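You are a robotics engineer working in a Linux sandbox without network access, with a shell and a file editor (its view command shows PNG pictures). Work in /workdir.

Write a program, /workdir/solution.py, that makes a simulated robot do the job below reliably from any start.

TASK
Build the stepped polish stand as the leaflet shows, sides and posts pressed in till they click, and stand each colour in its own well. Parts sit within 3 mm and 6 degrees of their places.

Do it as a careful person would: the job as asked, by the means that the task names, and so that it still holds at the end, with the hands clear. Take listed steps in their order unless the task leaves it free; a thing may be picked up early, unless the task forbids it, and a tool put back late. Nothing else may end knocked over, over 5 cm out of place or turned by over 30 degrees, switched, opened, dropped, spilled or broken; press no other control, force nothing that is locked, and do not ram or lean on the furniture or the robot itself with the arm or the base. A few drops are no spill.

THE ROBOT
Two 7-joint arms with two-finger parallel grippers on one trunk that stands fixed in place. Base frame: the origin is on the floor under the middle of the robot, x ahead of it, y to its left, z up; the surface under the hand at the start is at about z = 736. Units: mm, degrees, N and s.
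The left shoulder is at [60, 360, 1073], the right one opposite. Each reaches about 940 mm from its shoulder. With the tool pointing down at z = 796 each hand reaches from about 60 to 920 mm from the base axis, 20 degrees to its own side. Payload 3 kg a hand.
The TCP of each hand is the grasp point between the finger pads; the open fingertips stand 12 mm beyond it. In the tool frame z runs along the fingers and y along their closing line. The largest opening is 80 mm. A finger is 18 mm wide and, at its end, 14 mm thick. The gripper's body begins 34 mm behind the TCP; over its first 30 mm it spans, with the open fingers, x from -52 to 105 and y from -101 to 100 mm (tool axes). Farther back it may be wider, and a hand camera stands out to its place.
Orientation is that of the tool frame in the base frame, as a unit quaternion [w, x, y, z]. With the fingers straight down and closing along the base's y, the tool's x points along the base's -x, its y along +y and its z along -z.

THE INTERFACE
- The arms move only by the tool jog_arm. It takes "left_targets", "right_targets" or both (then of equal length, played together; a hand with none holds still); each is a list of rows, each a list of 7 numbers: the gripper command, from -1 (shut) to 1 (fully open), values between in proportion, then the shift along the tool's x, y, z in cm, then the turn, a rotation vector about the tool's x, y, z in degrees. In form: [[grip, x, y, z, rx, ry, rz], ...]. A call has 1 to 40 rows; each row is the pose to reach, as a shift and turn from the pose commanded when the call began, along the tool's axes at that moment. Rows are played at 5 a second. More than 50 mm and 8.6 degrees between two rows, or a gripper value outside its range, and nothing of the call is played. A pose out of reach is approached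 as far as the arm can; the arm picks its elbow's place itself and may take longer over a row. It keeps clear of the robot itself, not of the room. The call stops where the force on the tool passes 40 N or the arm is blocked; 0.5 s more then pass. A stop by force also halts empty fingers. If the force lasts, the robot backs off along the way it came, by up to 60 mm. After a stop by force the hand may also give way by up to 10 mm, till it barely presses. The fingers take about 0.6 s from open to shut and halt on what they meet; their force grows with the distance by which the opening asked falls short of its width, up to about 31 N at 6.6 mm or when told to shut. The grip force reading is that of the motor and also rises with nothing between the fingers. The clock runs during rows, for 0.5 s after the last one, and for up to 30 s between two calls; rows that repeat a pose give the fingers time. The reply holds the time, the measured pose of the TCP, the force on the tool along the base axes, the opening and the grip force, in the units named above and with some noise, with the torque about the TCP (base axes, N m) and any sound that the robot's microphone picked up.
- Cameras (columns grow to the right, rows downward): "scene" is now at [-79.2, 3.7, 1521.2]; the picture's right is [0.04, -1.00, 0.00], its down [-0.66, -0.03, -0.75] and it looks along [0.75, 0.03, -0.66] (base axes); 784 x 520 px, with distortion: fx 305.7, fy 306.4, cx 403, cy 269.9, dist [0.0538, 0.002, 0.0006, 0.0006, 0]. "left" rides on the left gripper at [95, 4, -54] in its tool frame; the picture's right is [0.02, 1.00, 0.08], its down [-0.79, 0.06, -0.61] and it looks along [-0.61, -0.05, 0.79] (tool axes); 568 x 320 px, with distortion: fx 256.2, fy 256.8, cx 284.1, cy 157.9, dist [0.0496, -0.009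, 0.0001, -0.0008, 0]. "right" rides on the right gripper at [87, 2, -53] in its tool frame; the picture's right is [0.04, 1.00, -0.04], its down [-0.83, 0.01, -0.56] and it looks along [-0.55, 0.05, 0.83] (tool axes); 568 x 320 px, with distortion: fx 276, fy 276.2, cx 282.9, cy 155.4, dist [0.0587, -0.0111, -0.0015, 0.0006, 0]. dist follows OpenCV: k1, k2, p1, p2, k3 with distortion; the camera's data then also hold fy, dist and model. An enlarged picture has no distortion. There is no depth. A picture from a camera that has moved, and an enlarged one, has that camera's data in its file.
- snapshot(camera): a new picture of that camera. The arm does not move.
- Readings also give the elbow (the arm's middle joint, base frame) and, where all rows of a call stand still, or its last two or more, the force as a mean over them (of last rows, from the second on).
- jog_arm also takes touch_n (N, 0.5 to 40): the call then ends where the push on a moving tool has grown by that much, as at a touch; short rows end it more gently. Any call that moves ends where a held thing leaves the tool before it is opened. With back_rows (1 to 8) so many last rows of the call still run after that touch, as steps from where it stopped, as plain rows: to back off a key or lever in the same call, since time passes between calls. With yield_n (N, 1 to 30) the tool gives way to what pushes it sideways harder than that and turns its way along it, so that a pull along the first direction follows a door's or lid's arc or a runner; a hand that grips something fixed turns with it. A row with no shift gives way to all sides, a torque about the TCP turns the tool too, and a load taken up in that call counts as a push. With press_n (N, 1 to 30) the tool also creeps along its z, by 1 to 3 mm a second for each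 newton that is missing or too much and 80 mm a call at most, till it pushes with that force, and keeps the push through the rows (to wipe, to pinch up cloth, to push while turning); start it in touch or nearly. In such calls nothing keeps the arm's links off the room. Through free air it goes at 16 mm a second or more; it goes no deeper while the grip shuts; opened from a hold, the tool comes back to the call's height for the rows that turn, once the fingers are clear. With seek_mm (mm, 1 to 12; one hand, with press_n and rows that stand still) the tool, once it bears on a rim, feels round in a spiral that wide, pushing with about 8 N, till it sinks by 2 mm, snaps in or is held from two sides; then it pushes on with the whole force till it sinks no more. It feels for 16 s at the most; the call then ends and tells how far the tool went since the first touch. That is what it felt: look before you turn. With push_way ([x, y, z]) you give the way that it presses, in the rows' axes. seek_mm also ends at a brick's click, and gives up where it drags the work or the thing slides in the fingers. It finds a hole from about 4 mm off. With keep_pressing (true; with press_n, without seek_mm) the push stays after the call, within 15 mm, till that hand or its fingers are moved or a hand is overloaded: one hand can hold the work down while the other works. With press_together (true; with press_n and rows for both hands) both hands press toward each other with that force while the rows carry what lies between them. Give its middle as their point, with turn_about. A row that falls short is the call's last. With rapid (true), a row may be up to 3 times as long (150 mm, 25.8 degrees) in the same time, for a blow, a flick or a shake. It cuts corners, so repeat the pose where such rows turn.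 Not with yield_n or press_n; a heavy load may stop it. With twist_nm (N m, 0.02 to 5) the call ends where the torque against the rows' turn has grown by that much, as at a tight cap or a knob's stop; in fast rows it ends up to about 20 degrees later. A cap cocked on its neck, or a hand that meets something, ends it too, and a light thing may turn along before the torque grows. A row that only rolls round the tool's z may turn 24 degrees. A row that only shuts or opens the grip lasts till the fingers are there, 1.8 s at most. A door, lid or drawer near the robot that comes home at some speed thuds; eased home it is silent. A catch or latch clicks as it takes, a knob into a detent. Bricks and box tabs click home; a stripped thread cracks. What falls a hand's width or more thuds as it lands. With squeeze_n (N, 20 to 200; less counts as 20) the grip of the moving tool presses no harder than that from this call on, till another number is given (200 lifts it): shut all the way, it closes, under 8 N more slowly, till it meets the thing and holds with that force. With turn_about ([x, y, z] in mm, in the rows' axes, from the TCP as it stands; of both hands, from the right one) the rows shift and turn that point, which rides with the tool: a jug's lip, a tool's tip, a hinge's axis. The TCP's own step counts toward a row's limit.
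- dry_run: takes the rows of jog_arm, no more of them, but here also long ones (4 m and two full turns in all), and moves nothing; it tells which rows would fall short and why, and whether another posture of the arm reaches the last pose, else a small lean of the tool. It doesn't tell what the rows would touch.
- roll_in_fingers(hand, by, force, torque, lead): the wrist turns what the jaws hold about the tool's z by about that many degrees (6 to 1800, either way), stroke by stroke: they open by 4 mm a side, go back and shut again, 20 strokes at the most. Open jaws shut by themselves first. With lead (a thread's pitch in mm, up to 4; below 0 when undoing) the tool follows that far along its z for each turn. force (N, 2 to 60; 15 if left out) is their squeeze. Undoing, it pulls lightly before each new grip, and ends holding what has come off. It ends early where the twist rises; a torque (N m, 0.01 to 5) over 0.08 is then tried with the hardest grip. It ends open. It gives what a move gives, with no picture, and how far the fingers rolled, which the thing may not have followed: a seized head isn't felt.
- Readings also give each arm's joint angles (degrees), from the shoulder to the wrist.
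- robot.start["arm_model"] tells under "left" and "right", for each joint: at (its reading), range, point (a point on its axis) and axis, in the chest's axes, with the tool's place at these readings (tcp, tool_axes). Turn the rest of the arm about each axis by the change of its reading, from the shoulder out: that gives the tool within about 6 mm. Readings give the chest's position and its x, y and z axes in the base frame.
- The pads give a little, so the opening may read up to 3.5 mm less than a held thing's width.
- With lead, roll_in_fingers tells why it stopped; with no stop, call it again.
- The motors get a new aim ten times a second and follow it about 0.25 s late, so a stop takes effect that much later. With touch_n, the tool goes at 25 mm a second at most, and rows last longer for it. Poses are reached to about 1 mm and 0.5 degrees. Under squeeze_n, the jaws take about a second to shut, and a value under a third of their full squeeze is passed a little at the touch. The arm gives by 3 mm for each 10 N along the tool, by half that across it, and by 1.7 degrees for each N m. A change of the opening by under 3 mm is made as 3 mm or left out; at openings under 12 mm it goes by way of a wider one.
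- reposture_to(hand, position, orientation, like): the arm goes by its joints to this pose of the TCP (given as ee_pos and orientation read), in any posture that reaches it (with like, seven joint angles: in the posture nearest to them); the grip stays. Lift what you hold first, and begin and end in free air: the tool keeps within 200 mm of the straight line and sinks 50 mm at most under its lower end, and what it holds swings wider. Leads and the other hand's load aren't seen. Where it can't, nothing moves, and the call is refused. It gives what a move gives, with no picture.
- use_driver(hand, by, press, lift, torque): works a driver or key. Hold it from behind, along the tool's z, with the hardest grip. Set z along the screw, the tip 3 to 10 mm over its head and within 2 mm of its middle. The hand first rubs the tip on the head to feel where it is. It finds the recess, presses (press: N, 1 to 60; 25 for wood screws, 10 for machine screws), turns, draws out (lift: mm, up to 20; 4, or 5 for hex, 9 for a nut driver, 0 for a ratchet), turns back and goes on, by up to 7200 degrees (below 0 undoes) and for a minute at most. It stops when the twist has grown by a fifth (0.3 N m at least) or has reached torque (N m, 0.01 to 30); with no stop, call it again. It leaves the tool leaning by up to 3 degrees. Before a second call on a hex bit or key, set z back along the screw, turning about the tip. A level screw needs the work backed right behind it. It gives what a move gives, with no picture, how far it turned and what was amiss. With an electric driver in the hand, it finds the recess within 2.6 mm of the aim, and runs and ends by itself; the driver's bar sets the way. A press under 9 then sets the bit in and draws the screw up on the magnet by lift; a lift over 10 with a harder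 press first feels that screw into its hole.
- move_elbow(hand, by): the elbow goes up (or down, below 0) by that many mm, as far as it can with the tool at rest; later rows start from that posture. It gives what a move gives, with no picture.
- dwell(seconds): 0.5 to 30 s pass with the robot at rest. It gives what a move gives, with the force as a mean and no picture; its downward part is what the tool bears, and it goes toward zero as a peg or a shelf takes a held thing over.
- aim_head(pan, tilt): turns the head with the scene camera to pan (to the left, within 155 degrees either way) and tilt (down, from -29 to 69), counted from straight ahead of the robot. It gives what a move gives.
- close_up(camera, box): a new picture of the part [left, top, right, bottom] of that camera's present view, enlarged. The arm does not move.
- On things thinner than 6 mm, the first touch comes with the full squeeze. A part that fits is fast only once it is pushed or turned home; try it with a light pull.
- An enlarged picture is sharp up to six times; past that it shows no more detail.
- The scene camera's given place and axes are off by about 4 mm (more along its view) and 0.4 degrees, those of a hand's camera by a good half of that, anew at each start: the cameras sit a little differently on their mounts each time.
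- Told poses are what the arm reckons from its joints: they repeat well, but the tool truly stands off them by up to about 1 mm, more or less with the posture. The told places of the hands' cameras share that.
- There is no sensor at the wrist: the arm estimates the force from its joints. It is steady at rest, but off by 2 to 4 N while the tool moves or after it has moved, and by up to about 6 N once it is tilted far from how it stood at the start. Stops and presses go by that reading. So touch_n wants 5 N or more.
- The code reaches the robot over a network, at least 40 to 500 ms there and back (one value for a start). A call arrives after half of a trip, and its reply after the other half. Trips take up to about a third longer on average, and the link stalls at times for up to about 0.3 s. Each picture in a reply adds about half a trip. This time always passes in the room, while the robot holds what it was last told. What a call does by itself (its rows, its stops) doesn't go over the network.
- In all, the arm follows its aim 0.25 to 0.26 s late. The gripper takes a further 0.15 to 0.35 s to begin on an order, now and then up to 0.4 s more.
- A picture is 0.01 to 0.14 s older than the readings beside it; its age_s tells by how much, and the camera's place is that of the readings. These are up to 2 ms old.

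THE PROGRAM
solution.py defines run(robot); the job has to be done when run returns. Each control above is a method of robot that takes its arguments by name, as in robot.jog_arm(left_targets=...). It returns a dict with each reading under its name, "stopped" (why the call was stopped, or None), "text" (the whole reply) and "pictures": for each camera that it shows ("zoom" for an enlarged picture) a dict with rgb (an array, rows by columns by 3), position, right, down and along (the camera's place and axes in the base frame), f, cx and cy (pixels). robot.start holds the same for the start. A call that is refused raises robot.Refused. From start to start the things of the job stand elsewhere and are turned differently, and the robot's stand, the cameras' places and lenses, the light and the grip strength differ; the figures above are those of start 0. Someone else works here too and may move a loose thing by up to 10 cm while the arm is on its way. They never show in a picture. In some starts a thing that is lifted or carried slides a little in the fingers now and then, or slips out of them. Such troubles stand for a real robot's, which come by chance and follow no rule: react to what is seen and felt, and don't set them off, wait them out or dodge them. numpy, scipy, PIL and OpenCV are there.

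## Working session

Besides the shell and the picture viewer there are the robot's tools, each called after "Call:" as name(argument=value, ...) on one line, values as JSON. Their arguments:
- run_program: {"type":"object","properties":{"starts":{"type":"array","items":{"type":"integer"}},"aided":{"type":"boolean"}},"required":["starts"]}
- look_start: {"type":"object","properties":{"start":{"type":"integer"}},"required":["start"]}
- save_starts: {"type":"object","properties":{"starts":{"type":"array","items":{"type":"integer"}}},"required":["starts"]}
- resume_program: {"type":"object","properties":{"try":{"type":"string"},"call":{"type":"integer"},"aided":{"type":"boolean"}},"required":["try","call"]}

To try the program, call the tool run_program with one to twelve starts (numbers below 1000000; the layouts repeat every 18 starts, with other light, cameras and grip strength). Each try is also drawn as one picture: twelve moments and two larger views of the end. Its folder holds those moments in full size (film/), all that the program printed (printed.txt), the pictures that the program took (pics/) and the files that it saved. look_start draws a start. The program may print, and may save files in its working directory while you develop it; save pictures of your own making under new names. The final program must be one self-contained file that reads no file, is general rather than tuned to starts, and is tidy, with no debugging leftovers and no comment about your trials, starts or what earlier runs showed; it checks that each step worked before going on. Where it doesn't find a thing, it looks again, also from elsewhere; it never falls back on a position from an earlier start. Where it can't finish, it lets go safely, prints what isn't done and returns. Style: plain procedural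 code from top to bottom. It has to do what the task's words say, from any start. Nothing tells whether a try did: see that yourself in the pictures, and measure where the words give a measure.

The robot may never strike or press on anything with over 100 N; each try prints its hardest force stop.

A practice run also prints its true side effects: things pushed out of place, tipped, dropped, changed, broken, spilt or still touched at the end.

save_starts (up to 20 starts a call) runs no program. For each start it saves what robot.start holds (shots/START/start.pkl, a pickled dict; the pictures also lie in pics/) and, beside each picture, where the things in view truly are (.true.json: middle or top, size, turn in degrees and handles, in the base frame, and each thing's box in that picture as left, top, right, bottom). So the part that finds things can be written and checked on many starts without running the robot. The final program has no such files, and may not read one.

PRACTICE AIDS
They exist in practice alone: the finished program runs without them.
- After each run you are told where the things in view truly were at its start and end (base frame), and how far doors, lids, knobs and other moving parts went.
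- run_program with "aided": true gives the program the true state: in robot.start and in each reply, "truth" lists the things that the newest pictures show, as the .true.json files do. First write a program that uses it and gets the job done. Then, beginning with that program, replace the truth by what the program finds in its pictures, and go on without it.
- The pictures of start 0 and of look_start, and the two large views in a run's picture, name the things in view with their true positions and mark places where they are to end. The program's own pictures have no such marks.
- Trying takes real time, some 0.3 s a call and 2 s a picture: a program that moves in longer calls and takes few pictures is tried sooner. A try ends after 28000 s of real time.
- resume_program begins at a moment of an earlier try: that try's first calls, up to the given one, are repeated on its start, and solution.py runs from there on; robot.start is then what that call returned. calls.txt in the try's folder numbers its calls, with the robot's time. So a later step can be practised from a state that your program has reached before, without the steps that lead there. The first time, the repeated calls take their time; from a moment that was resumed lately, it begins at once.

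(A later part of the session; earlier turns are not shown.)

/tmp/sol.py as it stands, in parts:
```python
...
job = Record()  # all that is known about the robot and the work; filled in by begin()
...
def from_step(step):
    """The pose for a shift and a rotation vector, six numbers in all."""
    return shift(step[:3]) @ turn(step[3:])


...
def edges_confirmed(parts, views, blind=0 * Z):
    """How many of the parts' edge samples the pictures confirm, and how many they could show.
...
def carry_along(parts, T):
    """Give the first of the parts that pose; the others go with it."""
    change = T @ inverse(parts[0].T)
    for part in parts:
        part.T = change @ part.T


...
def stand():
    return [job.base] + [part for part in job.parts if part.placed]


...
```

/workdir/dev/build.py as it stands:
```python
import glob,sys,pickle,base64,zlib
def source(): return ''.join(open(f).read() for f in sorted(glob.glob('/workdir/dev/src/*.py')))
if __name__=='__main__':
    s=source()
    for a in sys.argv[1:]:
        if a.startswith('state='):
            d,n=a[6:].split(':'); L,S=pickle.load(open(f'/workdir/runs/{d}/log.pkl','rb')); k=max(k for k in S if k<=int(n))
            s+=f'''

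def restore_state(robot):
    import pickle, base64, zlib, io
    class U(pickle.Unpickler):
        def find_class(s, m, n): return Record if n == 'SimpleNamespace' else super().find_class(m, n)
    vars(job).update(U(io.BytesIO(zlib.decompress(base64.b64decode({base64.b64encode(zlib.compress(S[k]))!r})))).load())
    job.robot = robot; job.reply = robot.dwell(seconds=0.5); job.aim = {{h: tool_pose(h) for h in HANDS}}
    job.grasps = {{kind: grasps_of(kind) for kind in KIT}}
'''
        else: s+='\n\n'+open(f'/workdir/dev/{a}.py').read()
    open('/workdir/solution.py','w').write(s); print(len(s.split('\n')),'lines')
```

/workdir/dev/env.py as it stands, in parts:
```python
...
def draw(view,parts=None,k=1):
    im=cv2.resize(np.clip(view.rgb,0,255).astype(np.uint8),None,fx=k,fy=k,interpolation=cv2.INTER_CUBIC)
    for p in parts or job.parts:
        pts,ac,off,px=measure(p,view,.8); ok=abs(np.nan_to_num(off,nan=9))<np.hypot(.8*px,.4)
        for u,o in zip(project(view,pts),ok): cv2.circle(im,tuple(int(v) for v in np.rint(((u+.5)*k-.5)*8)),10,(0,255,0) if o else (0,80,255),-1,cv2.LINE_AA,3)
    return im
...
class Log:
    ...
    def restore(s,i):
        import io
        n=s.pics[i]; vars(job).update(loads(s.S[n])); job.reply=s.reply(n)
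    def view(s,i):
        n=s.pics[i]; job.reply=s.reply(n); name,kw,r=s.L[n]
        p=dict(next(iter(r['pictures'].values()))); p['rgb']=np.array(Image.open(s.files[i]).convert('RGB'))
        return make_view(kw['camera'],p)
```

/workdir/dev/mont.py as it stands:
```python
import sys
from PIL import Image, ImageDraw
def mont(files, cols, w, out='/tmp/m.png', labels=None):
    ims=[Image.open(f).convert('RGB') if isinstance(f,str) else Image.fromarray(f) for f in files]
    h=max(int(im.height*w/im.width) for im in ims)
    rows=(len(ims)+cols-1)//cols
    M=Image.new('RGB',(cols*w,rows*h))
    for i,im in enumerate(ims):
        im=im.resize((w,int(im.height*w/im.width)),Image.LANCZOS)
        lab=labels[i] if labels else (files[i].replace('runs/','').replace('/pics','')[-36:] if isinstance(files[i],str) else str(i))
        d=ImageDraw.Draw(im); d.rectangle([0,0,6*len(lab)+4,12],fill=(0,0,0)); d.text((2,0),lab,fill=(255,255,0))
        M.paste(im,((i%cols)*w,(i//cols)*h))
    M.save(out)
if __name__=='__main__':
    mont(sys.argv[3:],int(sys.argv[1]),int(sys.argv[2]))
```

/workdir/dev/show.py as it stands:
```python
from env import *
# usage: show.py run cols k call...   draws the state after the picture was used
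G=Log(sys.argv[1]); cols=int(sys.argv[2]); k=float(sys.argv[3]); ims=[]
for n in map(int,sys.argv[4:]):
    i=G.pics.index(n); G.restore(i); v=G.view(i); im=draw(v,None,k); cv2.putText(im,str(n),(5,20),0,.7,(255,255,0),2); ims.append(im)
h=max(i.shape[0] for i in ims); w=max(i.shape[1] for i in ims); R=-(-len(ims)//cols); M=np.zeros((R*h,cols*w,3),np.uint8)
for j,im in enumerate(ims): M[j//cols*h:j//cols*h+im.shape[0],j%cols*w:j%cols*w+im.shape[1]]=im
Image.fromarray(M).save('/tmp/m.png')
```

View /workdir/runs/023_start30/film.png

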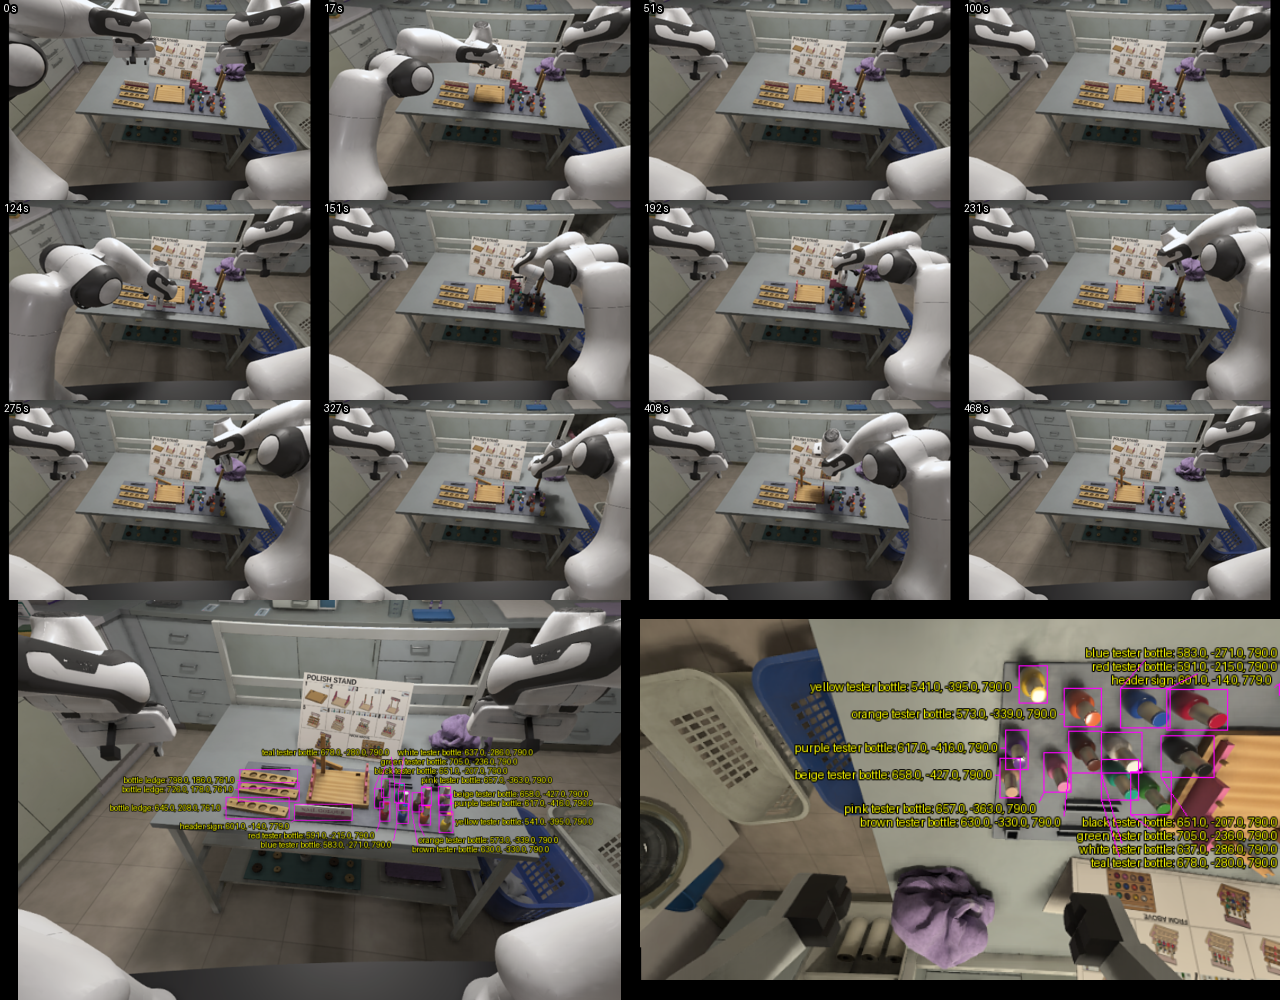

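```bash
cd /workdir/dev && python3 - <<'E'
from env import *
G=Log('023_start30'); print(G.pics)
for n in (94,95,96): print(G.L[n][0],len(list(G.L[n][1].values())[0]),G.L[n][2]['text'][:900],'\n')
E
python3 show.py 023_start30 2 1 98 99 159 193
```

```text
[3, 4, 5, 7, 9, 12, 14, 16, 17, 18, 20, 23, 25, 28, 37, 47, 54, 66, 69, 75, 88, 91, 98, 99, 100, 103, 106, 107, 108, 111, 114, 115, 116, 119, 122, 123, 124, 126, 129, 132, 141, 156, 159, 162, 163, 164, 167, 170, 171, 172, 175, 178, 179, 180, 183, 186, 187, 188, 190, 193, 195, 196, 197, 198, 199, 200]
jog_arm 1 time_s: 237.5
left_ee_pos: [544.6, 432.2, 1063.1]
left_orientation: [0.002, -0.075, 0.997, 0.001]
left_force: [-0.1, 1.2, 0.4]
left_mean force: [-0.15, 1.25, 0.29]
left_moment: [0.01, -0.19, -0.14]
left_finger_gap: 27.8
left_finger_force: 0.1
left_joint angles: [28.6, -11.6, -35.7, 130.5, -7.9, 59.0, 6.2]
left_elbow: [84.9, 401.0, 1395.9]
right_ee_pos: [727.1, -420.4, 902.8]
right_orientation: [-0.192, -0.649, 0.716, -0.172]
right_force: [-0.3, -0.2, -1.4]
right_mean force: [-0.17, -0.22, -1.22]
right_moment: [-0.11, 0.03, 0.21]
right_finger_gap: 15.1
right_finger_force: 30.2
right_joint angles: [3.3, 35.0, -2.3, 94.9, -33.5, 59.0, -63.3]
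right_elbow: [307.9, -349.1, 1285.0]
right joints allow a turn about the tool's z of: [230.0, -150.0]
chest position: [0.3, 0.0, 1073.0]
chest axes: [[1.0, 0.0, 0.0], [0.0, 1.0, 0.0], [0.0, 0.0, 1.0]]
head pan, tilt: [-1.5, 45.5] 

jog_arm 6 time_s: 239.6
left_ee_pos: [544.6, 432.2, 1063.1]
left_orientation: [0.002, -0.075, 0.997, 0.001]
left_force: [-0.1, 1.1, 0.3]
left_moment: [0.02, -0.2, -0.15]
left_finger_gap: 27.8
left_finger_force: 0.0
left_joint angles: [28.6, -11.6, -35.7, 130.5, -7.9, 59.0, 6.2]
left_elbow: [84.9, 401.0, 1395.9]
right_ee_pos: [727.4, -420.7, 929.0]
right_orientation: [-0.192, -0.649, 0.716, -0.172]
right_force: [1.2, 1.8, -0.1]
right_moment: [-0.08, 0.19, 0.03]
right_finger_gap: 15.1
right_finger_force: 30.1
right_joint angles: [3.3, 32.7, -2.0, 94.6, -32.9, 61.3, -64.7]
right_elbow: [300.0, -348.9, 1293.8]
right joints allow a turn about the tool's z of: [230.0, -150.0]
chest position: [0.3, 0.0, 1073.0]
chest axes: [[1.0, 0.0, 0.0], [0.0, 1.0, 0.0], [0.0, 0.0, 1.0]]
head pan, tilt: [-1.5, 45.5] 

jog_arm 26 time_s: 244.6
left_ee_pos: [544.6, 432.1, 1063.2]
left_orientation: [0.002, -0.075, 0.997, 0.001]
left_force: [1.0, -1.0, -0.8]
left_moment: [0.0, 0.06, -0.08]
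left_finger_gap: 27.8
left_finger_force: 0.0
left_joint angles: [28.6, -11.6, -35.6, 130.5, -7.9, 59.0, 6.2]
left_elbow: [84.9, 401.0, 1395.9]
right_ee_pos: [810.9, -41.9, 1038.4]
right_orientation: [0.021, 0.964, -0.067, 0.255]
right_force: [-1.2, 0.3, 1.3]
right_moment: [-0.02, -0.25, 0.06]
right_finger_gap: 0.0
right_finger_force: 23.5
right_joint angles: [13.0, 41.1, 17.8, 72.3, -37.8, 47.7, -127.0]
right_elbow: [315.1, -275.0, 1259.0]
right joints allow a turn about the tool's z of: [280.0, -90.0]
chest position: [0.3, -0.1, 1073.0]
chest axes: [[1.0, 0.0001, 0.0], [-0.0001, 1.0, 0.0001], [0.0, -0.0001, 1.0]]
head pan, tilt: [-1.5, 45.5]
stopped in row 21 (right hand): the held thing left the tool; the commanded pose is now t 
```

View /tmp/m.png

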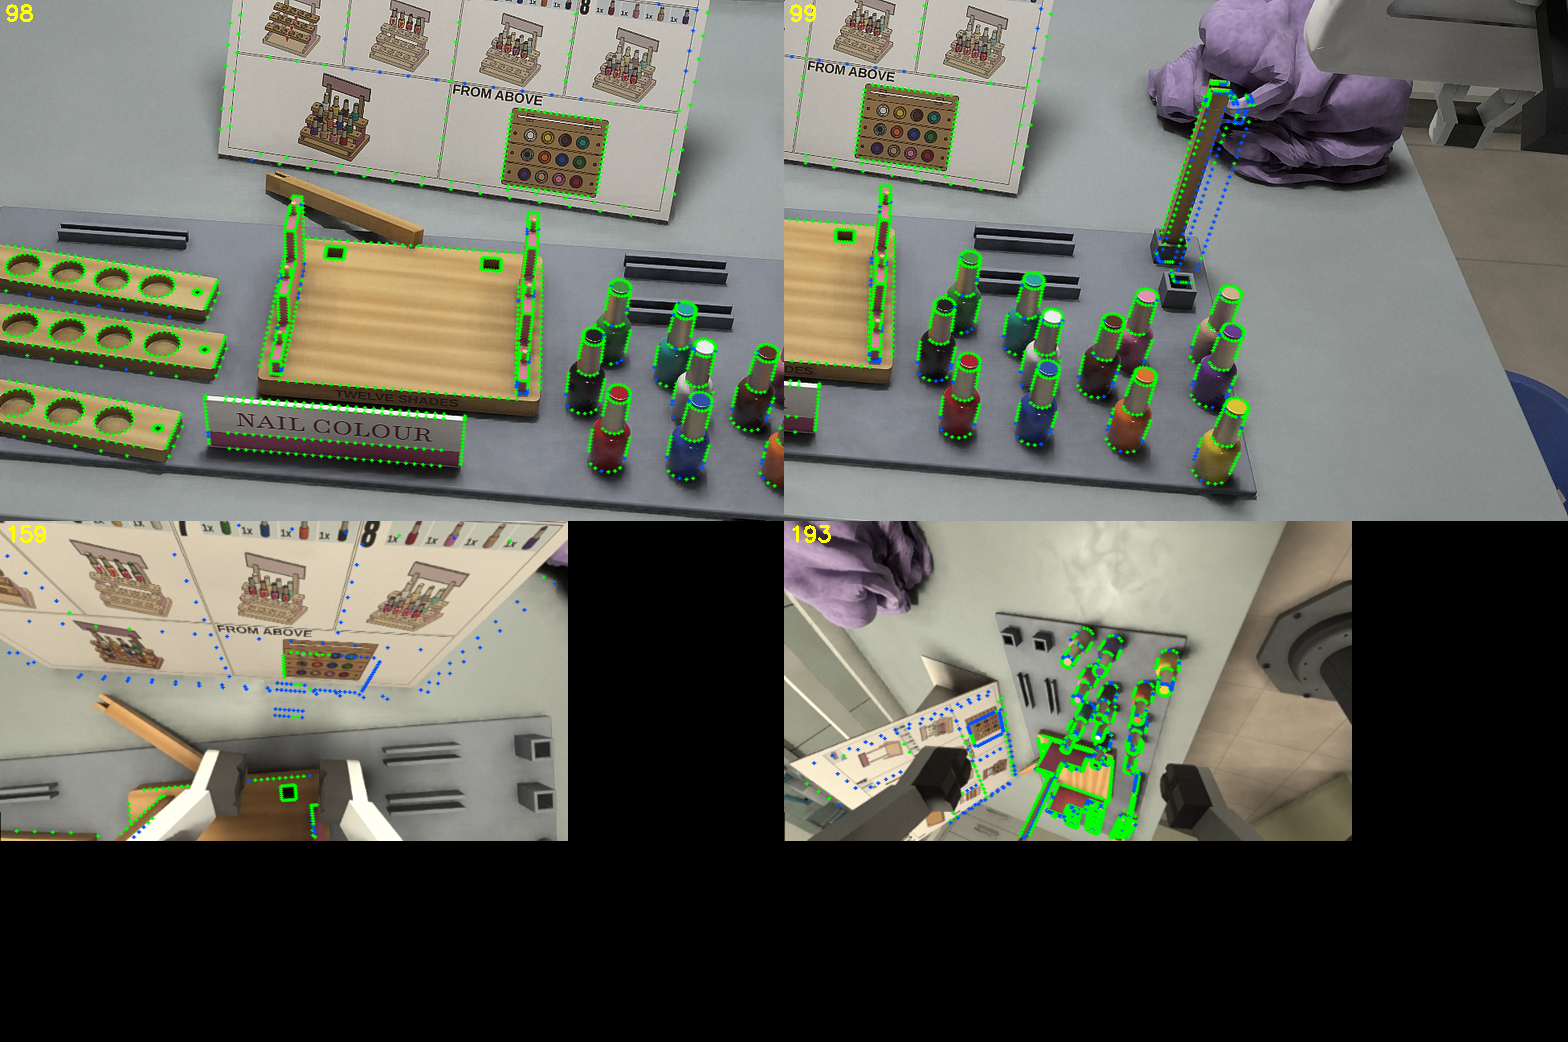

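```bash
cd /workdir/dev && python3 - <<'E'
from env import *
G=Log('023_start30'); print(G.L[96][2]['text'][-330:]); print(G.L[96][2]['stopped']); print([ (t['name']) for t in G.L[98][2].get('truth',[])])
E
grep -v -E "steer|lower| stand |IN " ../runs/023_start25/printed.txt | cut -c1-150 | sed -E 's/slip \[[^]]*\] \[/slip [/; s/ +/ /g' | head -150
```

```text
1, -275.0, 1259.0]
right joints allow a turn about the tool's z of: [280.0, -90.0]
chest position: [0.3, -0.1, 1073.0]
chest axes: [[1.0, 0.0001, 0.0], [-0.0001, 1.0, 0.0001], [0.0, -0.0001, 1.0]]
head pan, tilt: [-1.5, 45.5]
stopped in row 21 (right hand): the held thing left the tool; the commanded pose is now the measured one
stopped in row 21 (right hand): the held thing left the tool; the commanded pose is now the measured one
['header sign', 'bottle ledge', 'purple tester bottle', 'beige tester bottle', 'pink tester bottle', 'red tester bottle', 'bottle ledge', 'black tester bottle', 'orange tester bottle', 'blue tester bottle', 'green tester bottle', 'bottle ledge', 'white tester bottle', 'yellow tester bottle', 'brown tester bottle', 'teal tester bottle']
[14 43s] scale 95.94
[23 64s] missing {}
[26 99s] PLAN right side right cost 4.62 at [ 0. 0. 49.89] tilt 15.0 w 8.63
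[28 109s] pick look 0.87 [-0.28 -0.78 -0.11 0. 0. 0.23]
[34 119s] gap 8.6 8.63 slack [-0.08 -0. 0.74 -0. -0.15 0. ] [-0.6, -2.1, 0.8]
[38 132s] in hand 0.96 8.07
[38 132s] slip [ 0.13 -0.27 -0.06 -0.03 -0.03 -0.06] foot [0.09 0.24 0.09]
[41 138s] probe 0 [ 0.23 -0.7 7.92 -0.03 0.08 0.2 ]
[44 143s] press [-3.2 -2.3 7.4] False
[45 144s] press [-2.4 -2.7 12. ] True
[49 151s] after 0.91 [ 0.13 -0.04 0.02 0. 0.01 0.02] right right side
[51 159s] PLAN stage side left cost 3.68 at [45.09 0. 75.79] tilt 30.0 w 45.09
[53 167s] pick look 0.84 [-0.6 -0.58 -0.31 0. 0. 0.15]
[57 174s] gap 45.2 45.09 slack [ 0.28 -0. -0.37 -0. -0.17 0. ] [-1.4, 0.2, 1.1]
[60 181s] in hand 0.99 114.36
[60 181s] slip [-0.54 -0.14 1.1 0.19 -0.37 -0. ] foot [ 0.36 0.34 -1.34]
[69 194s] PLAN left side left cost 0.45 at [ 0. 0. 45.09] tilt 5.0 w 8.63
[71 200s] pick look 0.81 [ 1.06 -0.58 -0.01 0. 0. -0.04]
[77 209s] gap 8.6 8.63 slack [-0.46 0. 0.71 0. -0.14 0. ] [-1.8, 0.4, -0.5]
[80 218s] in hand 0.92 18.55
[80 218s] slip [-0.48 0.23 0.15 0.09 0.18 0.03] foot [-0.33 -0.16 -0.19]
[86 227s] probe 0 [ 0.14 0.27 11.07 -0.26 0.45 0.01]
[92 235s] probe 1 [-0.47 -0.13 10.37 -0.01 0.54 -0.1 ]
[95 239s] probe 2 [-0.28 -0.17 10.37 -0.02 0.43 -0.1 ]
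[101 247s] probe 3 [ 0.45 -0.12 10.07 -0.02 0.43 -0.1 ]
[104 251s] probe 4 [-0.67 -0.08 10.37 -0.02 0.43 -0.1 ]
[110 259s] probe 5 [ 0.7 -0.26 10.07 -0.05 0.2 -0.09]
[116 267s] probe 6 [-0.43 0.6 9.67 -0.03 0.31 -0.21]
[119 271s] probe 7 [-0.38 -0.14 9.67 -0.02 0.43 -0.1 ]
[124 278s] probe 8 [ 1.04 0.26 9.27 -0.02 0.43 -0.1 ]
[127 283s] press [-4.6 1. 8.7] False
[128 284s] press [-8.7 1.8 18. ] False
[129 286s] press [-3.8 0.8 21.9] False
[130 287s] press [-6.8 1.3 28.3] False
[131 288s] press [-3.1 2.2 32.6] False
[132 290s] SETBACK the side did not click
[139 302s] PLAN stage side left cost 0.66 at [ 0.08 0.23 44.54] tilt 4.68 w 8.63
[141 312s] in hand 0.35 18.3
[141 312s] slip [-0.93 -0.23 0.04 0.06 -5.52 -0.03] foot [-5.21 0.28 0.1 ]
[141 312s] SETBACK the side has slipped in the fingers
[147 320s] PLAN stage side left cost 0.66 at [ 0.99 -0. 44.74] tilt 10.2 w 8.63
[149 330s] in hand 0.98 20.57
[149 330s] slip [-0.74 0.17 -0.17 0.12 -0.21 -0.02] foot [-0.92 -0.08 0.04]
[158 343s] PLAN left side left cost 0.5 at [ 0. 0. 45.09] tilt 10.0 w 8.63
[160 345s] pick look 0.9 [-0.21 -0.77 -0.16 0. 0. -0.01]
[163 352s] gap 8.6 8.63 slack [ 0.19 -0. -0.18 -0. 0.18 -0. ] [-2.2, 0.2, 1.2]
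[166 359s] in hand 1.0 21.65
[166 359s] slip [-0.55 0.18 0.03 0.1 -0.49 -0.01] foot [-0.92 -0.11 -0.12]
[169 365s] probe 0 [ 0.15 -0.2 8.35 -0. 0.06 -0.12]
[172 370s] press [-2.6 0.1 7.6] False
[173 371s] press [-1.7 1.8 13.9] True
[177 377s] after 0.89 [-0.23 -0.04 -0.3 -0.02 0.16 0.1 ] left left side
[179 385s] PLAN right post right cost 4.21 at [ 0. 0. 151.59] tilt 30.0 w 15.35
[181 392s] pick look 0.64 [-0.74 1.96 0.01 0. 0. -0.84]
[187 402s] gap 15.4 15.35 slack [ 0.27 0. 0.11 -0. -0.02 -0. ] [-0.5, -1.2, 0.7]
[190 410s] in hand 0.84 18.58
[190 410s] slip [-0.01 -0.01 -0.14 -0.02 0.08 -0.02] foot [-0.15 0.06 0.12]
[194 417s] probe 0 [ 0.04 0.19 8.2 -0.03 -0.05 -0.01]
[197 422s] press [-1.3 -1.1 6.4] False
[198 423s] press [-2.8 -2.1 11.2] True
[202 429s] after 0.59 [-0.01 -0. 0. 0. -0.01 0.01] right right post
[203 429s] PLAN stage post right cost 1.52 at [ 0. 0. 151.59] tilt -30.0 w 15.35
[205 440s] pick look 0.85 [ 1.23 -0.07 0.13 0. 0. -0.42]
[211 450s] gap 15.4 15.35 slack [-0.31 -0. -0.2 0. 0.05 0. ] [-1.0, -0.9, -0.3]
[214 457s] in hand 0.99 11.1
[214 457s] slip [-0.06 0.03 -0.03 -0.05 -0.23 0.03] foot [0.64 0.18 0.05]
[221 472s] PLAN left post left cost 0.43 at [ 0. 0. 151.59] tilt -0.0 w 15.35
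[223 478s] pick look 0.82 [-1.83 1.28 0.03 0. 0. -0.02]
[229 488s] gap 15.5 15.35 slack [ 0.07 0. -0.02 0. -0.09 0. ] [0.3, -0.2, -0.2]
[232 495s] in hand 0.98 9.49
[232 495s] slip [-0.05 -0.26 0.12 0.12 -0.19 -0.01] foot [ 0.57 0.57 -0.12]
[238 504s] probe 0 [ 0.03 0.8 8.46 0.26 -0.14 -0.35]
[241 509s] press [-0.3 0.5 5.9] False
[242 511s] press [-4.5 2.2 12.4] True
[246 516s] after 0.75 [-0.09 0.07 -0.07 -0.17 0.08 -0. ] left left post
[247 516s] PLAN sign left cost 0.53 at [ 0. 0. 44.13] tilt -5.0 w 4.8
[249 523s] pick look 0.91 [ 1.58 1.22 -0. 0. 0. -0. ]
[255 532s] gap 4.8 4.8 slack [-0.31 0. 0.32 0. 0.04 -0. ] [-2.5, 0.7, 1.3]
[258 539s] in hand 0.97 3.26
[258 539s] slip [ 0.02 0.14 0.19 0. -0.14 0. ] foot [ 0.14 -0.1 -0.19]
[264 548s] probe 0 [-0.19 -0.09 12.45 -0.23 0.05 -0.02]
[269 556s] after 0.75 [ 0.47 0.04 0.04 0.05 0.11 -0.09] left sign
[273 561s] after 0.96 [ 0.67 -1.72 0.05 0.09 -0.72 -0.02] scene sign
[274 561s] SLIDE 1.72 0.58
[276 570s] pick look 0.9 [ 1.14 1.02 -0.05 -0. -0. -0.13]
[282 580s] gap 4.8 4.8 slack [ 0.28 0. -0. 0. 0.06 -0. ] [-3.0, 1.1, 0.5]
[289 588s] after 0.94 [ 1.05 0.18 0.17 0.03 -0.64 0.03] scene sign
[290 588s] PLAN bottom ledge left cost 1.45 at [ 0. 0. 13.5] tilt -0.0 w 42.21
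[292 598s] pick look 0.95 [ 0.71 -0.38 -0.64 0. 0. -0.01]
[295 604s] gap 42.0 42.21 slack [-0.01 0. -0.48 0. 0.11 -0. ] [-1.2, -1.2, 0.3]
[298 611s] in hand 0.98 47.68
[298 611s] slip [-0.27 -0.07 0.21 -0. -0.37 -0. ] foot [ 0.07 0.36 -0.21]
[304 620s] probe 0 [ 0.26 0.42 9.92 0.25 0.11 -0.15]
[307 624s] probe 1 [-0.11 -0.32 10.02 0.25 0.11 -0.06]
[310 628s] probe 2 [-0.18 0.81 9.72 0.18 0.2 -0.06]
[316 636s] probe 3 [-0.73 -0.83 9.82 0.09 0.13 -0.06]
[321 644s] after 0.38 [0.33 0.15 0.27 0.18 0.01 0.93] left bottom ledge
[321 644s] SETBACK the bottom ledge does not look seated
[326 651s] after 0.96 [ 0.95 0.19 0.14 0.03 -0.67 0.03] scene sign
[326 651s] after 0.46 [ 0.78 -0.15 0.3 -0.2 0.07 0.32] scene bottom ledge
[327 651s] PLAN middle ledge left cost 1.93 at [ 0. 0. 16.54] tilt -0.0 w 16.62
[329 662s] pick look 0.91 [ 0.97 -0.43 -0.91 0. 0. 0.08]
[332 668s] gap 15.3 16.62 slack [-0.31 0. -0.51 0. 0.13 -0. ] [-0.7, -0.2, -0.5]
[335 674s] in hand 0.98 122.11
[335 674s] slip [-0.49 0.09 -0.17 -0.02 0.47 -0.03] foot [0.35 0.1 0.17]
[339 682s] probe 0 [-0.1 0.32 7.38 -0.13 0.01 -0.25]
[344 688s] after 0.92 [ 0.2 0.12 -0.12 -0.09 0.18 -0.22] left middle ledge
[345 688s] PLAN top ledge left cost 5.56 at [-2.74 0. 18.89] tilt -20.0 w 16.62
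[347 698s] pick look 0.97 [ 0.58 -0.51 -0.24 0. 0. 0.12]
[353 707s] gap 16.2 16.62 slack [ 0.34 -0. -0.97 0. -0.01 0. ] [-1.0, 0.6, 0.8]
[356 717s] in hand 1.0 147.78
[356 717s] slip [ 0.3 0.07 0.12 -0.12 -0.35 0.04] foot [-0.12 0.11 -0.2 ]
[359 723s] probe 0 [ 0.12 0.23 8.32 -0.1 -0. -0.02]
[364 729s] after 0.95 [-0.31 -0.17 -0.01 -0.12 0.09 -0. ] left top ledge
[365 729s] PLAN bottle 1 of the top ledge left cost 2.01 at [ 0. 0. 66.92] tilt -30.0 w 15.93
[367 736s] pick look 0.81 [0.6 0.34 0.17 0. 0. 0.17]
[370 742s] gap 15.8 15.93 slack [ 0.09 -0. -0.35 0. -0.2 0. ] [-1.4, 0.7, 0.6]
[373 750s] in hand 0.87 32.31
[373 750s] slip [ 0.22 0.14 0.3 -0. 0.11 0. ] foot [-0.16 0.14 -0.37]
[373 750s] ledge 0.94 [-0.13 -0.05 0. 0. 0. 0.04]
[377 756s] probe 0 [-0.16 0.42 6.11 0.14 0.09 -0.29]
[382 763s] after 0.82 [-0.01 0.25 0.02 -0.11 -0.03 0. ] left bottle 1 of the top ledge
[383 763s] PLAN bottle 2 of the top ledge left cost 2.55 at [ 0. 0. 66.92] tilt -30.0 w 15.93
[385 770s] pick look 0.81 [-2.14 -0.64 -0.3 0. 0. 0.05]
[391 780s] gap 15.7 15.93 slack [-0.3 -0. 0.48 0. -0.16 0. ] [-1.2, -0.2, 2.2]
[394 788s] in hand 0.77 32.21
[394 788s] slip [ 0.27 0.07 0.37 -0.01 -0. 0.01] foot [-0.04 0.08 -0.46]
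[394 788s] ledge 0.94 [-0.06 -0.02 0. 0. 0. 0.02]
[400 797s] probe 0 [ 0.96 -0.6 9.93 0.24 -0.2 -0.07]
[406 805s] probe 1 [-0.47 0.76 6.73 0.32 0.03 -0.19]
[411 812s] after 0.82 [ 0.03 0.94 -0.01 -0.29 0.02 0. ] left bottle 2 of the top ledge
[413 817s] PLAN bottle 3 of the top ledge right cost 2.14 at [ 0. 0. 66.92] tilt -40.0 w 15.93
[415 822s] pick look 0.63 [ 1.97 -1.05 0.01 0. 0. -0.15]
[421 832s] gap 15.7 15.93 slack [ 0.41 -0. -0.23 0. -0.02 0. ] [-0.3, -0.6, 0.1]
[424 839s] in hand 0.74 32.28
[424 839s] slip [ 0. -0.3 0.42 0.03 -0.06 -0.02] foot [ 0.33 -0.34 -0.32]
[424 839s] ledge 0.9 [ 0.19 0.32 0. 0. 0. -0. ]
[427 845s] probe 0 [ 0.58 -0.27 6.22 0.05 -0.25 0.01]
[432 851s] after 0.87 [ 0.16 0.41 -0.06 0.02 -0.03 0. ] right bottle 3 of the top ledge
[434 858s] PLAN bottle 4 of the top ledge left cost 3.34 at [ 0. 0. 66.92] tilt -30.0 w 15.93
[436 864s] pick look 0.8 [ 4.55 6.6 -0.3 0. 0. 0.22]
[441 872s] after 0.95 [ 0.67 0.07 0.03 0.01 -0.72 0.06] scene sign
[441 872s] after 0.5 [ 0.78 -0.45 0.33 -0.12 0.13 0.23] scene bottom ledge
[442 872s] PLAN bottle 4 of the top ledge right cost 3.05 at [ 0. 0. 66.92] tilt -30.0 w 15.93
[444 885s] pick look 0.74 [ 2.54 0.15 -0.05 0. 0. 0.46]
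[449 893s] gap 15.8 15.93 slack [-0.2 -0. -0.21 0. -0.14 0. ] [-0.8, -0.8, 1.0]
[452 900s] in hand 0.73 32.48
[452 900s] slip [ 0. -0.28 -0.41 0.03 0.08 -0.01] foot [-0.3 -0.31 0.35]
[452 900s] ledge 0.95 [ 0.06 0.07 0. 0. -0. 0.02]
[458 908s] probe 0 [-0.81 -0.1 5.28 -0.01 -0.1 -0.25]
```

```bash
cd /workdir/dev && python3 - <<'E'
from env import *
G=Log('023_start25')
for n in (298,321,324,344,382,439):
    print(n,[(t['centre'],t.get('tilt'),t['yaw']) for t in G.L[n][2].get('truth',[]) if 'ledge' in t['name']])
print([ (n,G.L[n][2]['text'][-260:]) for n in (586,)])
E
sed -n '/\[298 /,/\[321 /p' ../runs/023_start25/printed.txt | cut -c1-120; python3 show.py 023_start25 2 1.2 298 321 324 80
```

```text
298 [([535.0, 386.0, 756.0], 0, 107.0), ([648.0, 158.0, 811.0], 0, -78.0), ([681.0, 404.0, 756.0], 0, 107.0)]
321 [([535.0, 386.0, 756.0], 0, 107.0), ([654.0, 158.0, 794.0], 3, -77.0), ([681.0, 404.0, 756.0], 0, 107.0)]
324 [([535.0, 386.0, 756.0], 0, 107.0), ([654.0, 158.0, 794.0], 3, -77.0), ([681.0, 404.0, 756.0], 0, 107.0)]
344 [([535.0, 386.0, 756.0], 0, 107.0), ([654.0, 158.0, 794.0], 3, -77.0), ([698.0, 168.0, 818.0], 0, 102.0)]
382 [([742.0, 177.0, 847.0], 0, -78.0), ([654.0, 158.0, 794.0], 3, -77.0), ([698.0, 168.0, 818.0], 0, 102.0)]
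439 [([743.0, 178.0, 847.0], 0, -78.0), ([654.0, 158.0, 794.0], 3, -77.0), ([698.0, 168.0, 818.0], 0, 102.0)]
[(586, "nd (1 is at the shoulder); short by 18.0 mm and 0.0 degrees)\nright joints allow a turn about the tool's z of: [60.0, -270.0]\nchest position: [-0.1, -0.0, 1072.9]\nchest axes: [[1.0, 0.0, -0.0001], [0.0, 1.0, 0.0], [0.0001, 0.0, 1.0]]\nhead pan, tilt: [7.5, 44.0]")]
[298 611s] in hand 0.98 47.68
[298 611s]    slip [30.78 22.75 22.73  6.18 22.78] [-0.27 -0.07  0.21 -0.   -0.37 -0.  ] foot [ 0.07  0.36 -0.21]
[298 611s] stand 0.84 [-1.88  0.46 -0.09  0.    0.    0.34]
[300 614s] steer [ 0.39  0.41 -0.2 ]
[301 615s] steer [-0.51 -0.99 -0.  ]
[302 616s] steer [-0.61  0.21 -0.  ]
[304 620s] lower 5.5 lag 2.1 [-0.8, 2.1, 4.0] []
[304 620s] probe 0 [ 0.26  0.42  9.92  0.25  0.11 -0.15]
[305 621s] lower -5.66 lag -2.26 [1.2, 0.5, -0.7] []
[306 622s] steer [-0.3  -0.14  0.5 ]
[307 624s] lower 5.5 lag 2.5 [-1.3, 0.9, 4.9] []
[307 624s] probe 1 [-0.11 -0.32 10.02  0.25  0.11 -0.06]
[308 625s] lower -5.5 lag -2.3 [-0.5, 0.3, -0.5] []
[309 626s] steer [-0.13 -0.12  0.4 ]
[310 628s] lower 5.5 lag 2.1 [-1.9, 1.2, 4.5] []
[310 628s] probe 2 [-0.18  0.81  9.72  0.18  0.2  -0.06]
[311 630s] lower -5.5 lag -1.5 [-1.1, 0.7, -1.4] []
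[312 631s] steer [-0.32  0.42  0.1 ]
[313 632s] steer [-0.12 -0.38  0.4 ]
[314 633s] steer [-0.12 -0.48 -0.5 ]
[316 636s] lower 5.5 lag 1.4 [-1.7, -0.6, 2.6] []
[316 636s] probe 3 [-0.73 -0.83  9.82  0.09  0.13 -0.06]
[316 636s] IN ledge 3
[317 638s] lower 10.01 lag 9.91 [-10.1, 2.7, 23.8] []
[318 640s] lower -9.31 lag -9.31 [0.2, -0.7, 4.1] []
[321 644s] stand 0.52 [-1.35  0.4   0.08  0.    0.    0.21]
```

View /tmp/m.png

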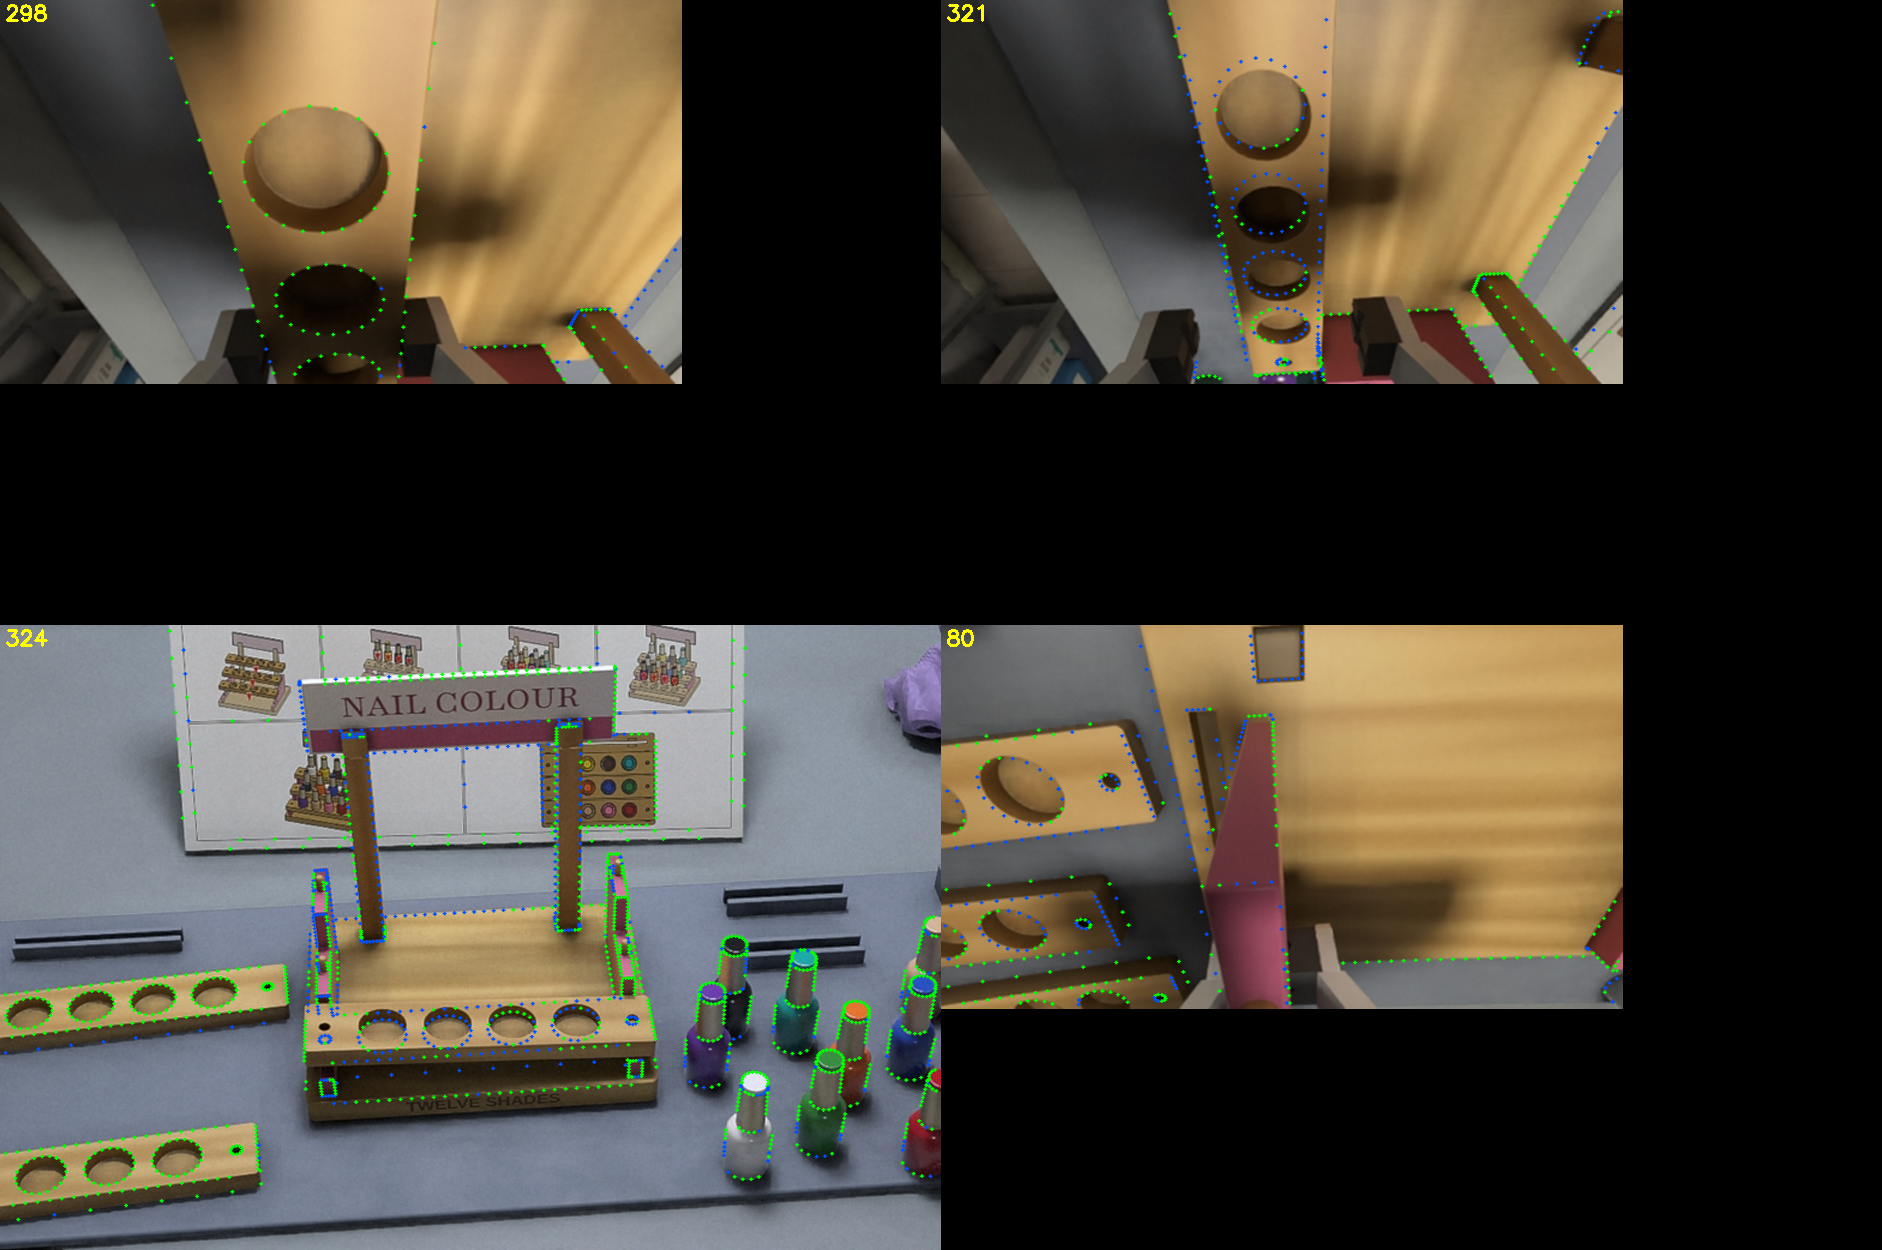

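```bash
cd /workdir/dev
grep -E "PLAN| stand " ../runs/023_start25/printed.txt | sed -E 's/cost.*tilt/t/; s/ +/ /g' | cut -c1-90 | head -75; python3 - <<'E'
from env import *
G=Log('023_start25')
for n in G.pics:
    t=[(t['centre'][:2]) for t in G.L[n][2].get('truth',[]) if 'teal' in t['name']]
    if t and n<450: print(n,t[0],end='; ')
print(); print([l for l in G.L[586][2]['text'].split('\n') if 'reach' in l or 'right_joint' in l or 'right_ee' in l], [G.L[n][0] for n in range(580,588)])
E
```

```text
[18 51s] stand from head 0.99 [-0.25 -0.06 0. 0. 0. -0.01]
[26 99s] PLAN right side right t 15.0 w 8.63
[38 132s] stand 0.96 [ 1.07 0.44 0.49 0. 0. -0.07]
[49 151s] stand 0.95 [ 1.06 0.38 0.32 0. 0. -0.04]
[51 159s] PLAN stage side left t 30.0 w 45.09
[69 194s] PLAN left side left t 5.0 w 8.63
[80 218s] stand 0.91 [ 0.4 -0.57 -0.44 0. 0. 0.04]
[138 302s] stand from head 0.97 [-0.09 0.44 0. 0. 0. -0. ]
[139 302s] PLAN stage side left t 4.68 w 8.63
[146 320s] stand from head 0.97 [-0.02 0.07 0. 0. 0. -0.02]
[147 320s] PLAN stage side left t 10.2 w 8.63
[158 343s] PLAN left side left t 10.0 w 8.63
[166 359s] stand 0.91 [-0.1 -0.82 -0.41 0. 0. 0.05]
[177 377s] stand 0.88 [ 0.09 -0.79 -0.32 0. 0. 0.02]
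[179 385s] PLAN right post right t 30.0 w 15.35
[190 410s] stand 0.94 [ 0.81 0.36 0.25 0. 0. -0.05]
[202 429s] stand 0.84 [0.57 0.26 0.43 0. 0. 0.03]
[203 429s] PLAN stage post right t -30.0 w 15.35
[221 472s] PLAN left post left t -0.0 w 15.35
[232 495s] stand 0.87 [ 0.4 -0.59 -0.22 0. 0. -0.03]
[246 516s] stand 0.85 [ 0.88 -0.86 -0.08 0. 0. -0.08]
[247 516s] PLAN sign left t -5.0 w 4.8
[258 539s] stand 0.94 [ 1.04 -0.35 -0.02 0. 0. -0.19]
[269 556s] stand 0.9 [ 0.88 -0.47 0.06 0. 0. -0.12]
[273 561s] stand from head 0.86 [-0.86 0.44 0. 0. 0. 0.06]
[289 588s] stand from head 0.85 [-0.18 -0.02 0. 0. 0. -0.02]
[290 588s] PLAN bottom ledge left t -0.0 w 42.21
[298 611s] stand 0.84 [-1.88 0.46 -0.09 0. 0. 0.34]
[321 644s] stand 0.52 [-1.35 0.4 0.08 0. 0. 0.21]
[326 651s] stand from head 0.79 [ 1.44 -0.51 0. 0. 0. -0.27]
[327 651s] PLAN middle ledge left t -0.0 w 16.62
[335 674s] stand 0.62 [ 1.04 -0.53 -0.72 0. 0. -0.21]
[344 688s] stand 0.8 [ 1.1 -0.28 -0.86 0. 0. -0.14]
[345 688s] PLAN top ledge left t -20.0 w 16.62
[356 717s] stand 0.95 [ 0.84 -0.5 -0.86 0. 0. -0.22]
[364 729s] stand 0.92 [ 0.99 -0.54 -0.87 0. 0. -0.16]
[365 729s] PLAN bottle 1 of the top ledge left t -30.0 w 15.93
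[373 750s] stand 0.92 [ 0.36 -0.71 -0.83 0. 0. -0.24]
[382 763s] stand 0.93 [ 0.47 -0.28 -0.59 0. 0. -0.31]
[383 763s] PLAN bottle 2 of the top ledge left t -30.0 w 15.93
[394 788s] stand 0.88 [ 0.47 -0.46 -0.82 0. 0. -0.26]
[411 812s] stand 0.84 [ 0.48 -0.3 -0.65 0. 0. -0.27]
[413 817s] PLAN bottle 3 of the top ledge right t -40.0 w 15.93
[424 839s] stand 0.83 [ 1.28 0.56 0.14 0. 0. -0.36]
[432 851s] stand 0.85 [ 1.28 0.54 0.2 0. 0. -0.29]
[434 858s] PLAN bottle 4 of the top ledge left t -30.0 w 15.93
[436 864s] SETBACK the bottle does not stand as expected
[441 872s] stand from head 0.78 [-0.87 -0.43 0. 0. 0. 0.14]
[442 872s] PLAN bottle 4 of the top ledge right t -30.0 w 15.93
[452 900s] stand 0.87 [ 1.73 -0.04 0.43 0. 0. -0.17]
[463 915s] stand 0.88 [ 1.63 0.02 0.27 0. 0. -0.26]
[465 922s] PLAN bottle 1 of the middle ledge left t -10.0 w 15.93
[473 940s] stand 0.75 [ 1.05 -0.19 -0.76 0. 0. -0.17]
[482 954s] stand 0.76 [ 1.26 -0.32 -0.65 0. 0. -0.08]
[483 954s] PLAN bottle 2 of the middle ledge left t -20.0 w 15.93
[491 974s] stand 0.74 [ 1.51 -0.63 -1.18 0. 0. -0.16]
[499 986s] stand 0.78 [ 1.42 -0.55 -0.99 0. 0. -0.23]
[501 992s] PLAN bottle 3 of the middle ledge right t -20.0 w 15.93
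[512 1012s] stand 0.71 [ 1.75 -0.1 0.27 0. 0. -0.1 ]
[521 1026s] stand 0.78 [ 1.78 0.04 0.05 0. 0. -0.19]
[523 1034s] PLAN bottle 4 of the middle ledge left t -10.0 w 15.93
[532 1053s] stand 0.67 [ 0.74 -0.17 -0.43 0. 0. -0.21]
[543 1069s] stand 0.71 [ 1. -0.24 -0.8 0. 0. -0.2 ]
[544 1069s] PLAN bottle 1 of the bottom ledge left t -10.0 w 15.93
[552 1087s] stand 0.61 [ 1.08 -0.09 -0.76 0. 0. -0.12]
[566 1108s] stand 0.79 [ 0.65 0.01 -0.81 0. 0. -0.13]
[568 1114s] PLAN bottle 2 of the bottom ledge right t -20.0 w 15.93
[570 1118s] SETBACK the bottle does not stand as expected
[575 1125s] stand from head 0.83 [ 0.94 0.08 0. 0. 0. -0.04]
[576 1125s] PLAN bottle 2 of the bottom ledge right t -30.0 w 15.93
[592 1164s] stand from head 0.9 [-0.04 -0.1 0. 0. 0. 0.01]
[593 1164s] PLAN bottle 2 of the bottom ledge right t -30.04 w 15.93
[595 1173s] stand 0.85 [ 2.12 0.13 -0.04 0. 0. -0.18]
[606 1189s] stand 0.84 [ 2.03 0.15 -0.14 0. 0. -0.23]
[607 1189s] PLAN bottle 3 of the bottom ledge right t -20.0 w 15.93
3 [716.0, -40.0]; 4 [716.0, -40.0]; 5 [716.0, -40.0]; 7 [716.0, -40.0]; 9 [716.0, -40.0]; 12 [716.0, -40.0]; 14 [716.0, -40.0]; 16 [716.0, -40.0]; 17 [716.0, -40.0]; 18 [716.0, -40.0]; 20 [716.0, -40.0]; 23 [716.0, -40.0]; 25 [716.0, -40.0]; 28 [716.0, -40.0]; 38 [716.0, -40.0]; 49 [716.0, -40.0]; 53 [716.0, -40.0]; 60 [716.0, -40.0]; 71 [717.0, -40.0]; 80 [717.0, -40.0]; 136 [717.0, -40.0]; 137 [717.0, -40.0]; 138 [717.0, -40.0]; 141 [717.0, -40.0]; 144 [717.0, -40.0]; 145 [717.0, -40.0]; 146 [717.0, -40.0]; 149 [717.0, -40.0]; 160 [717.0, -40.0]; 166 [717.0, -40.0]; 177 [717.0, -40.0]; 181 [717.0, -40.0]; 190 [717.0, -40.0]; 202 [717.0, -40.0]; 205 [717.0, -40.0]; 214 [717.0, -40.0]; 223 [717.0, -40.0]; 232 [717.0, -40.0]; 246 [717.0, -40.0]; 249 [717.0, -40.0]; 258 [717.0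, -40.0]; 269 [717.0, -40.0]; 271 [717.0, -40.0]; 272 [717.0, -40.0]; 273 [717.0, -40.0]; 276 [717.0, -40.0]; 287 [717.0, -40.0]; 288 [717.0, -40.0]; 289 [717.0, -40.0]; 292 [717.0, -40.0]; 298 [717.0, -40.0]; 321 [717.0, -40.0]; 324 [717.0, -40.0]; 325 [717.0, -40.0]; 326 [717.0, -40.0]; 329 [717.0, -40.0]; 335 [717.0, -40.0]; 344 [717.0, -40.0]; 347 [717.0, -40.0]; 356 [717.0, -40.0]; 364 [717.0, -40.0]; 367 [717.0, -40.0]; 373 [717.0, -40.0]; 382 [717.0, -40.0]; 385 [717.0, -40.0]; 394 [717.0, -40.0]; 411 [717.0, -40.0]; 415 [717.0, -40.0]; 424 [717.0, -40.0]; 432 [717.0, -40.0]; 436 [717.0, -40.0]; 439 [717.0, -40.0]; 440 [717.0, -40.0]; 441 [717.0, -40.0]; 444 [717.0, -40.0]; 
['right_ee_pos: [604.4, 134.4, 912.7]', 'right_joint angles: [163.6, -89.8, -90.5, 99.7, -115.8, 73.4, 60.2]', 'right hand out of reach, approached as far as the arm can: row 18 (row 18: joint 1 at its end (1 is at the shoulder); short by 18.0 mm and 0.0 degrees)'] ['jog_arm', 'jog_arm', 'jog_arm', 'jog_arm', 'jog_arm', 'jog_arm', 'jog_arm', 'jog_arm']
```

```bash
cd /workdir/dev && cat > t22.py <<'E'
from env import *
G=Log('023_start25'); i=G.pics.index(298); G.restore(i); v=G.view(i); ims=[]
for st in ([1,-.45,-.3,0,0,-.18],[-1.88,.46,-.09,0,0,.34]):
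    carry_along(stand(),job.mat@from_step(np.array(st))); ims.append(draw(v,stand(),2.4)); print([ (p.kind,np.round(edges_confirmed([p],[v]))) for p in stand()])
Image.fromarray(np.vstack(ims)).save('/tmp/m.png')
E
python3 t22.py
```

```text
[('base', array([15., 34.])), ('sign', array([0., 0.])), ('side', array([0., 5.])), ('side', array([0., 0.])), ('post', array([ 1., 14.])), ('post', array([0., 0.]))]
[('base', array([31., 34.])), ('sign', array([0., 0.])), ('side', array([5., 5.])), ('side', array([0., 0.])), ('post', array([13., 14.])), ('post', array([0., 0.]))]
```

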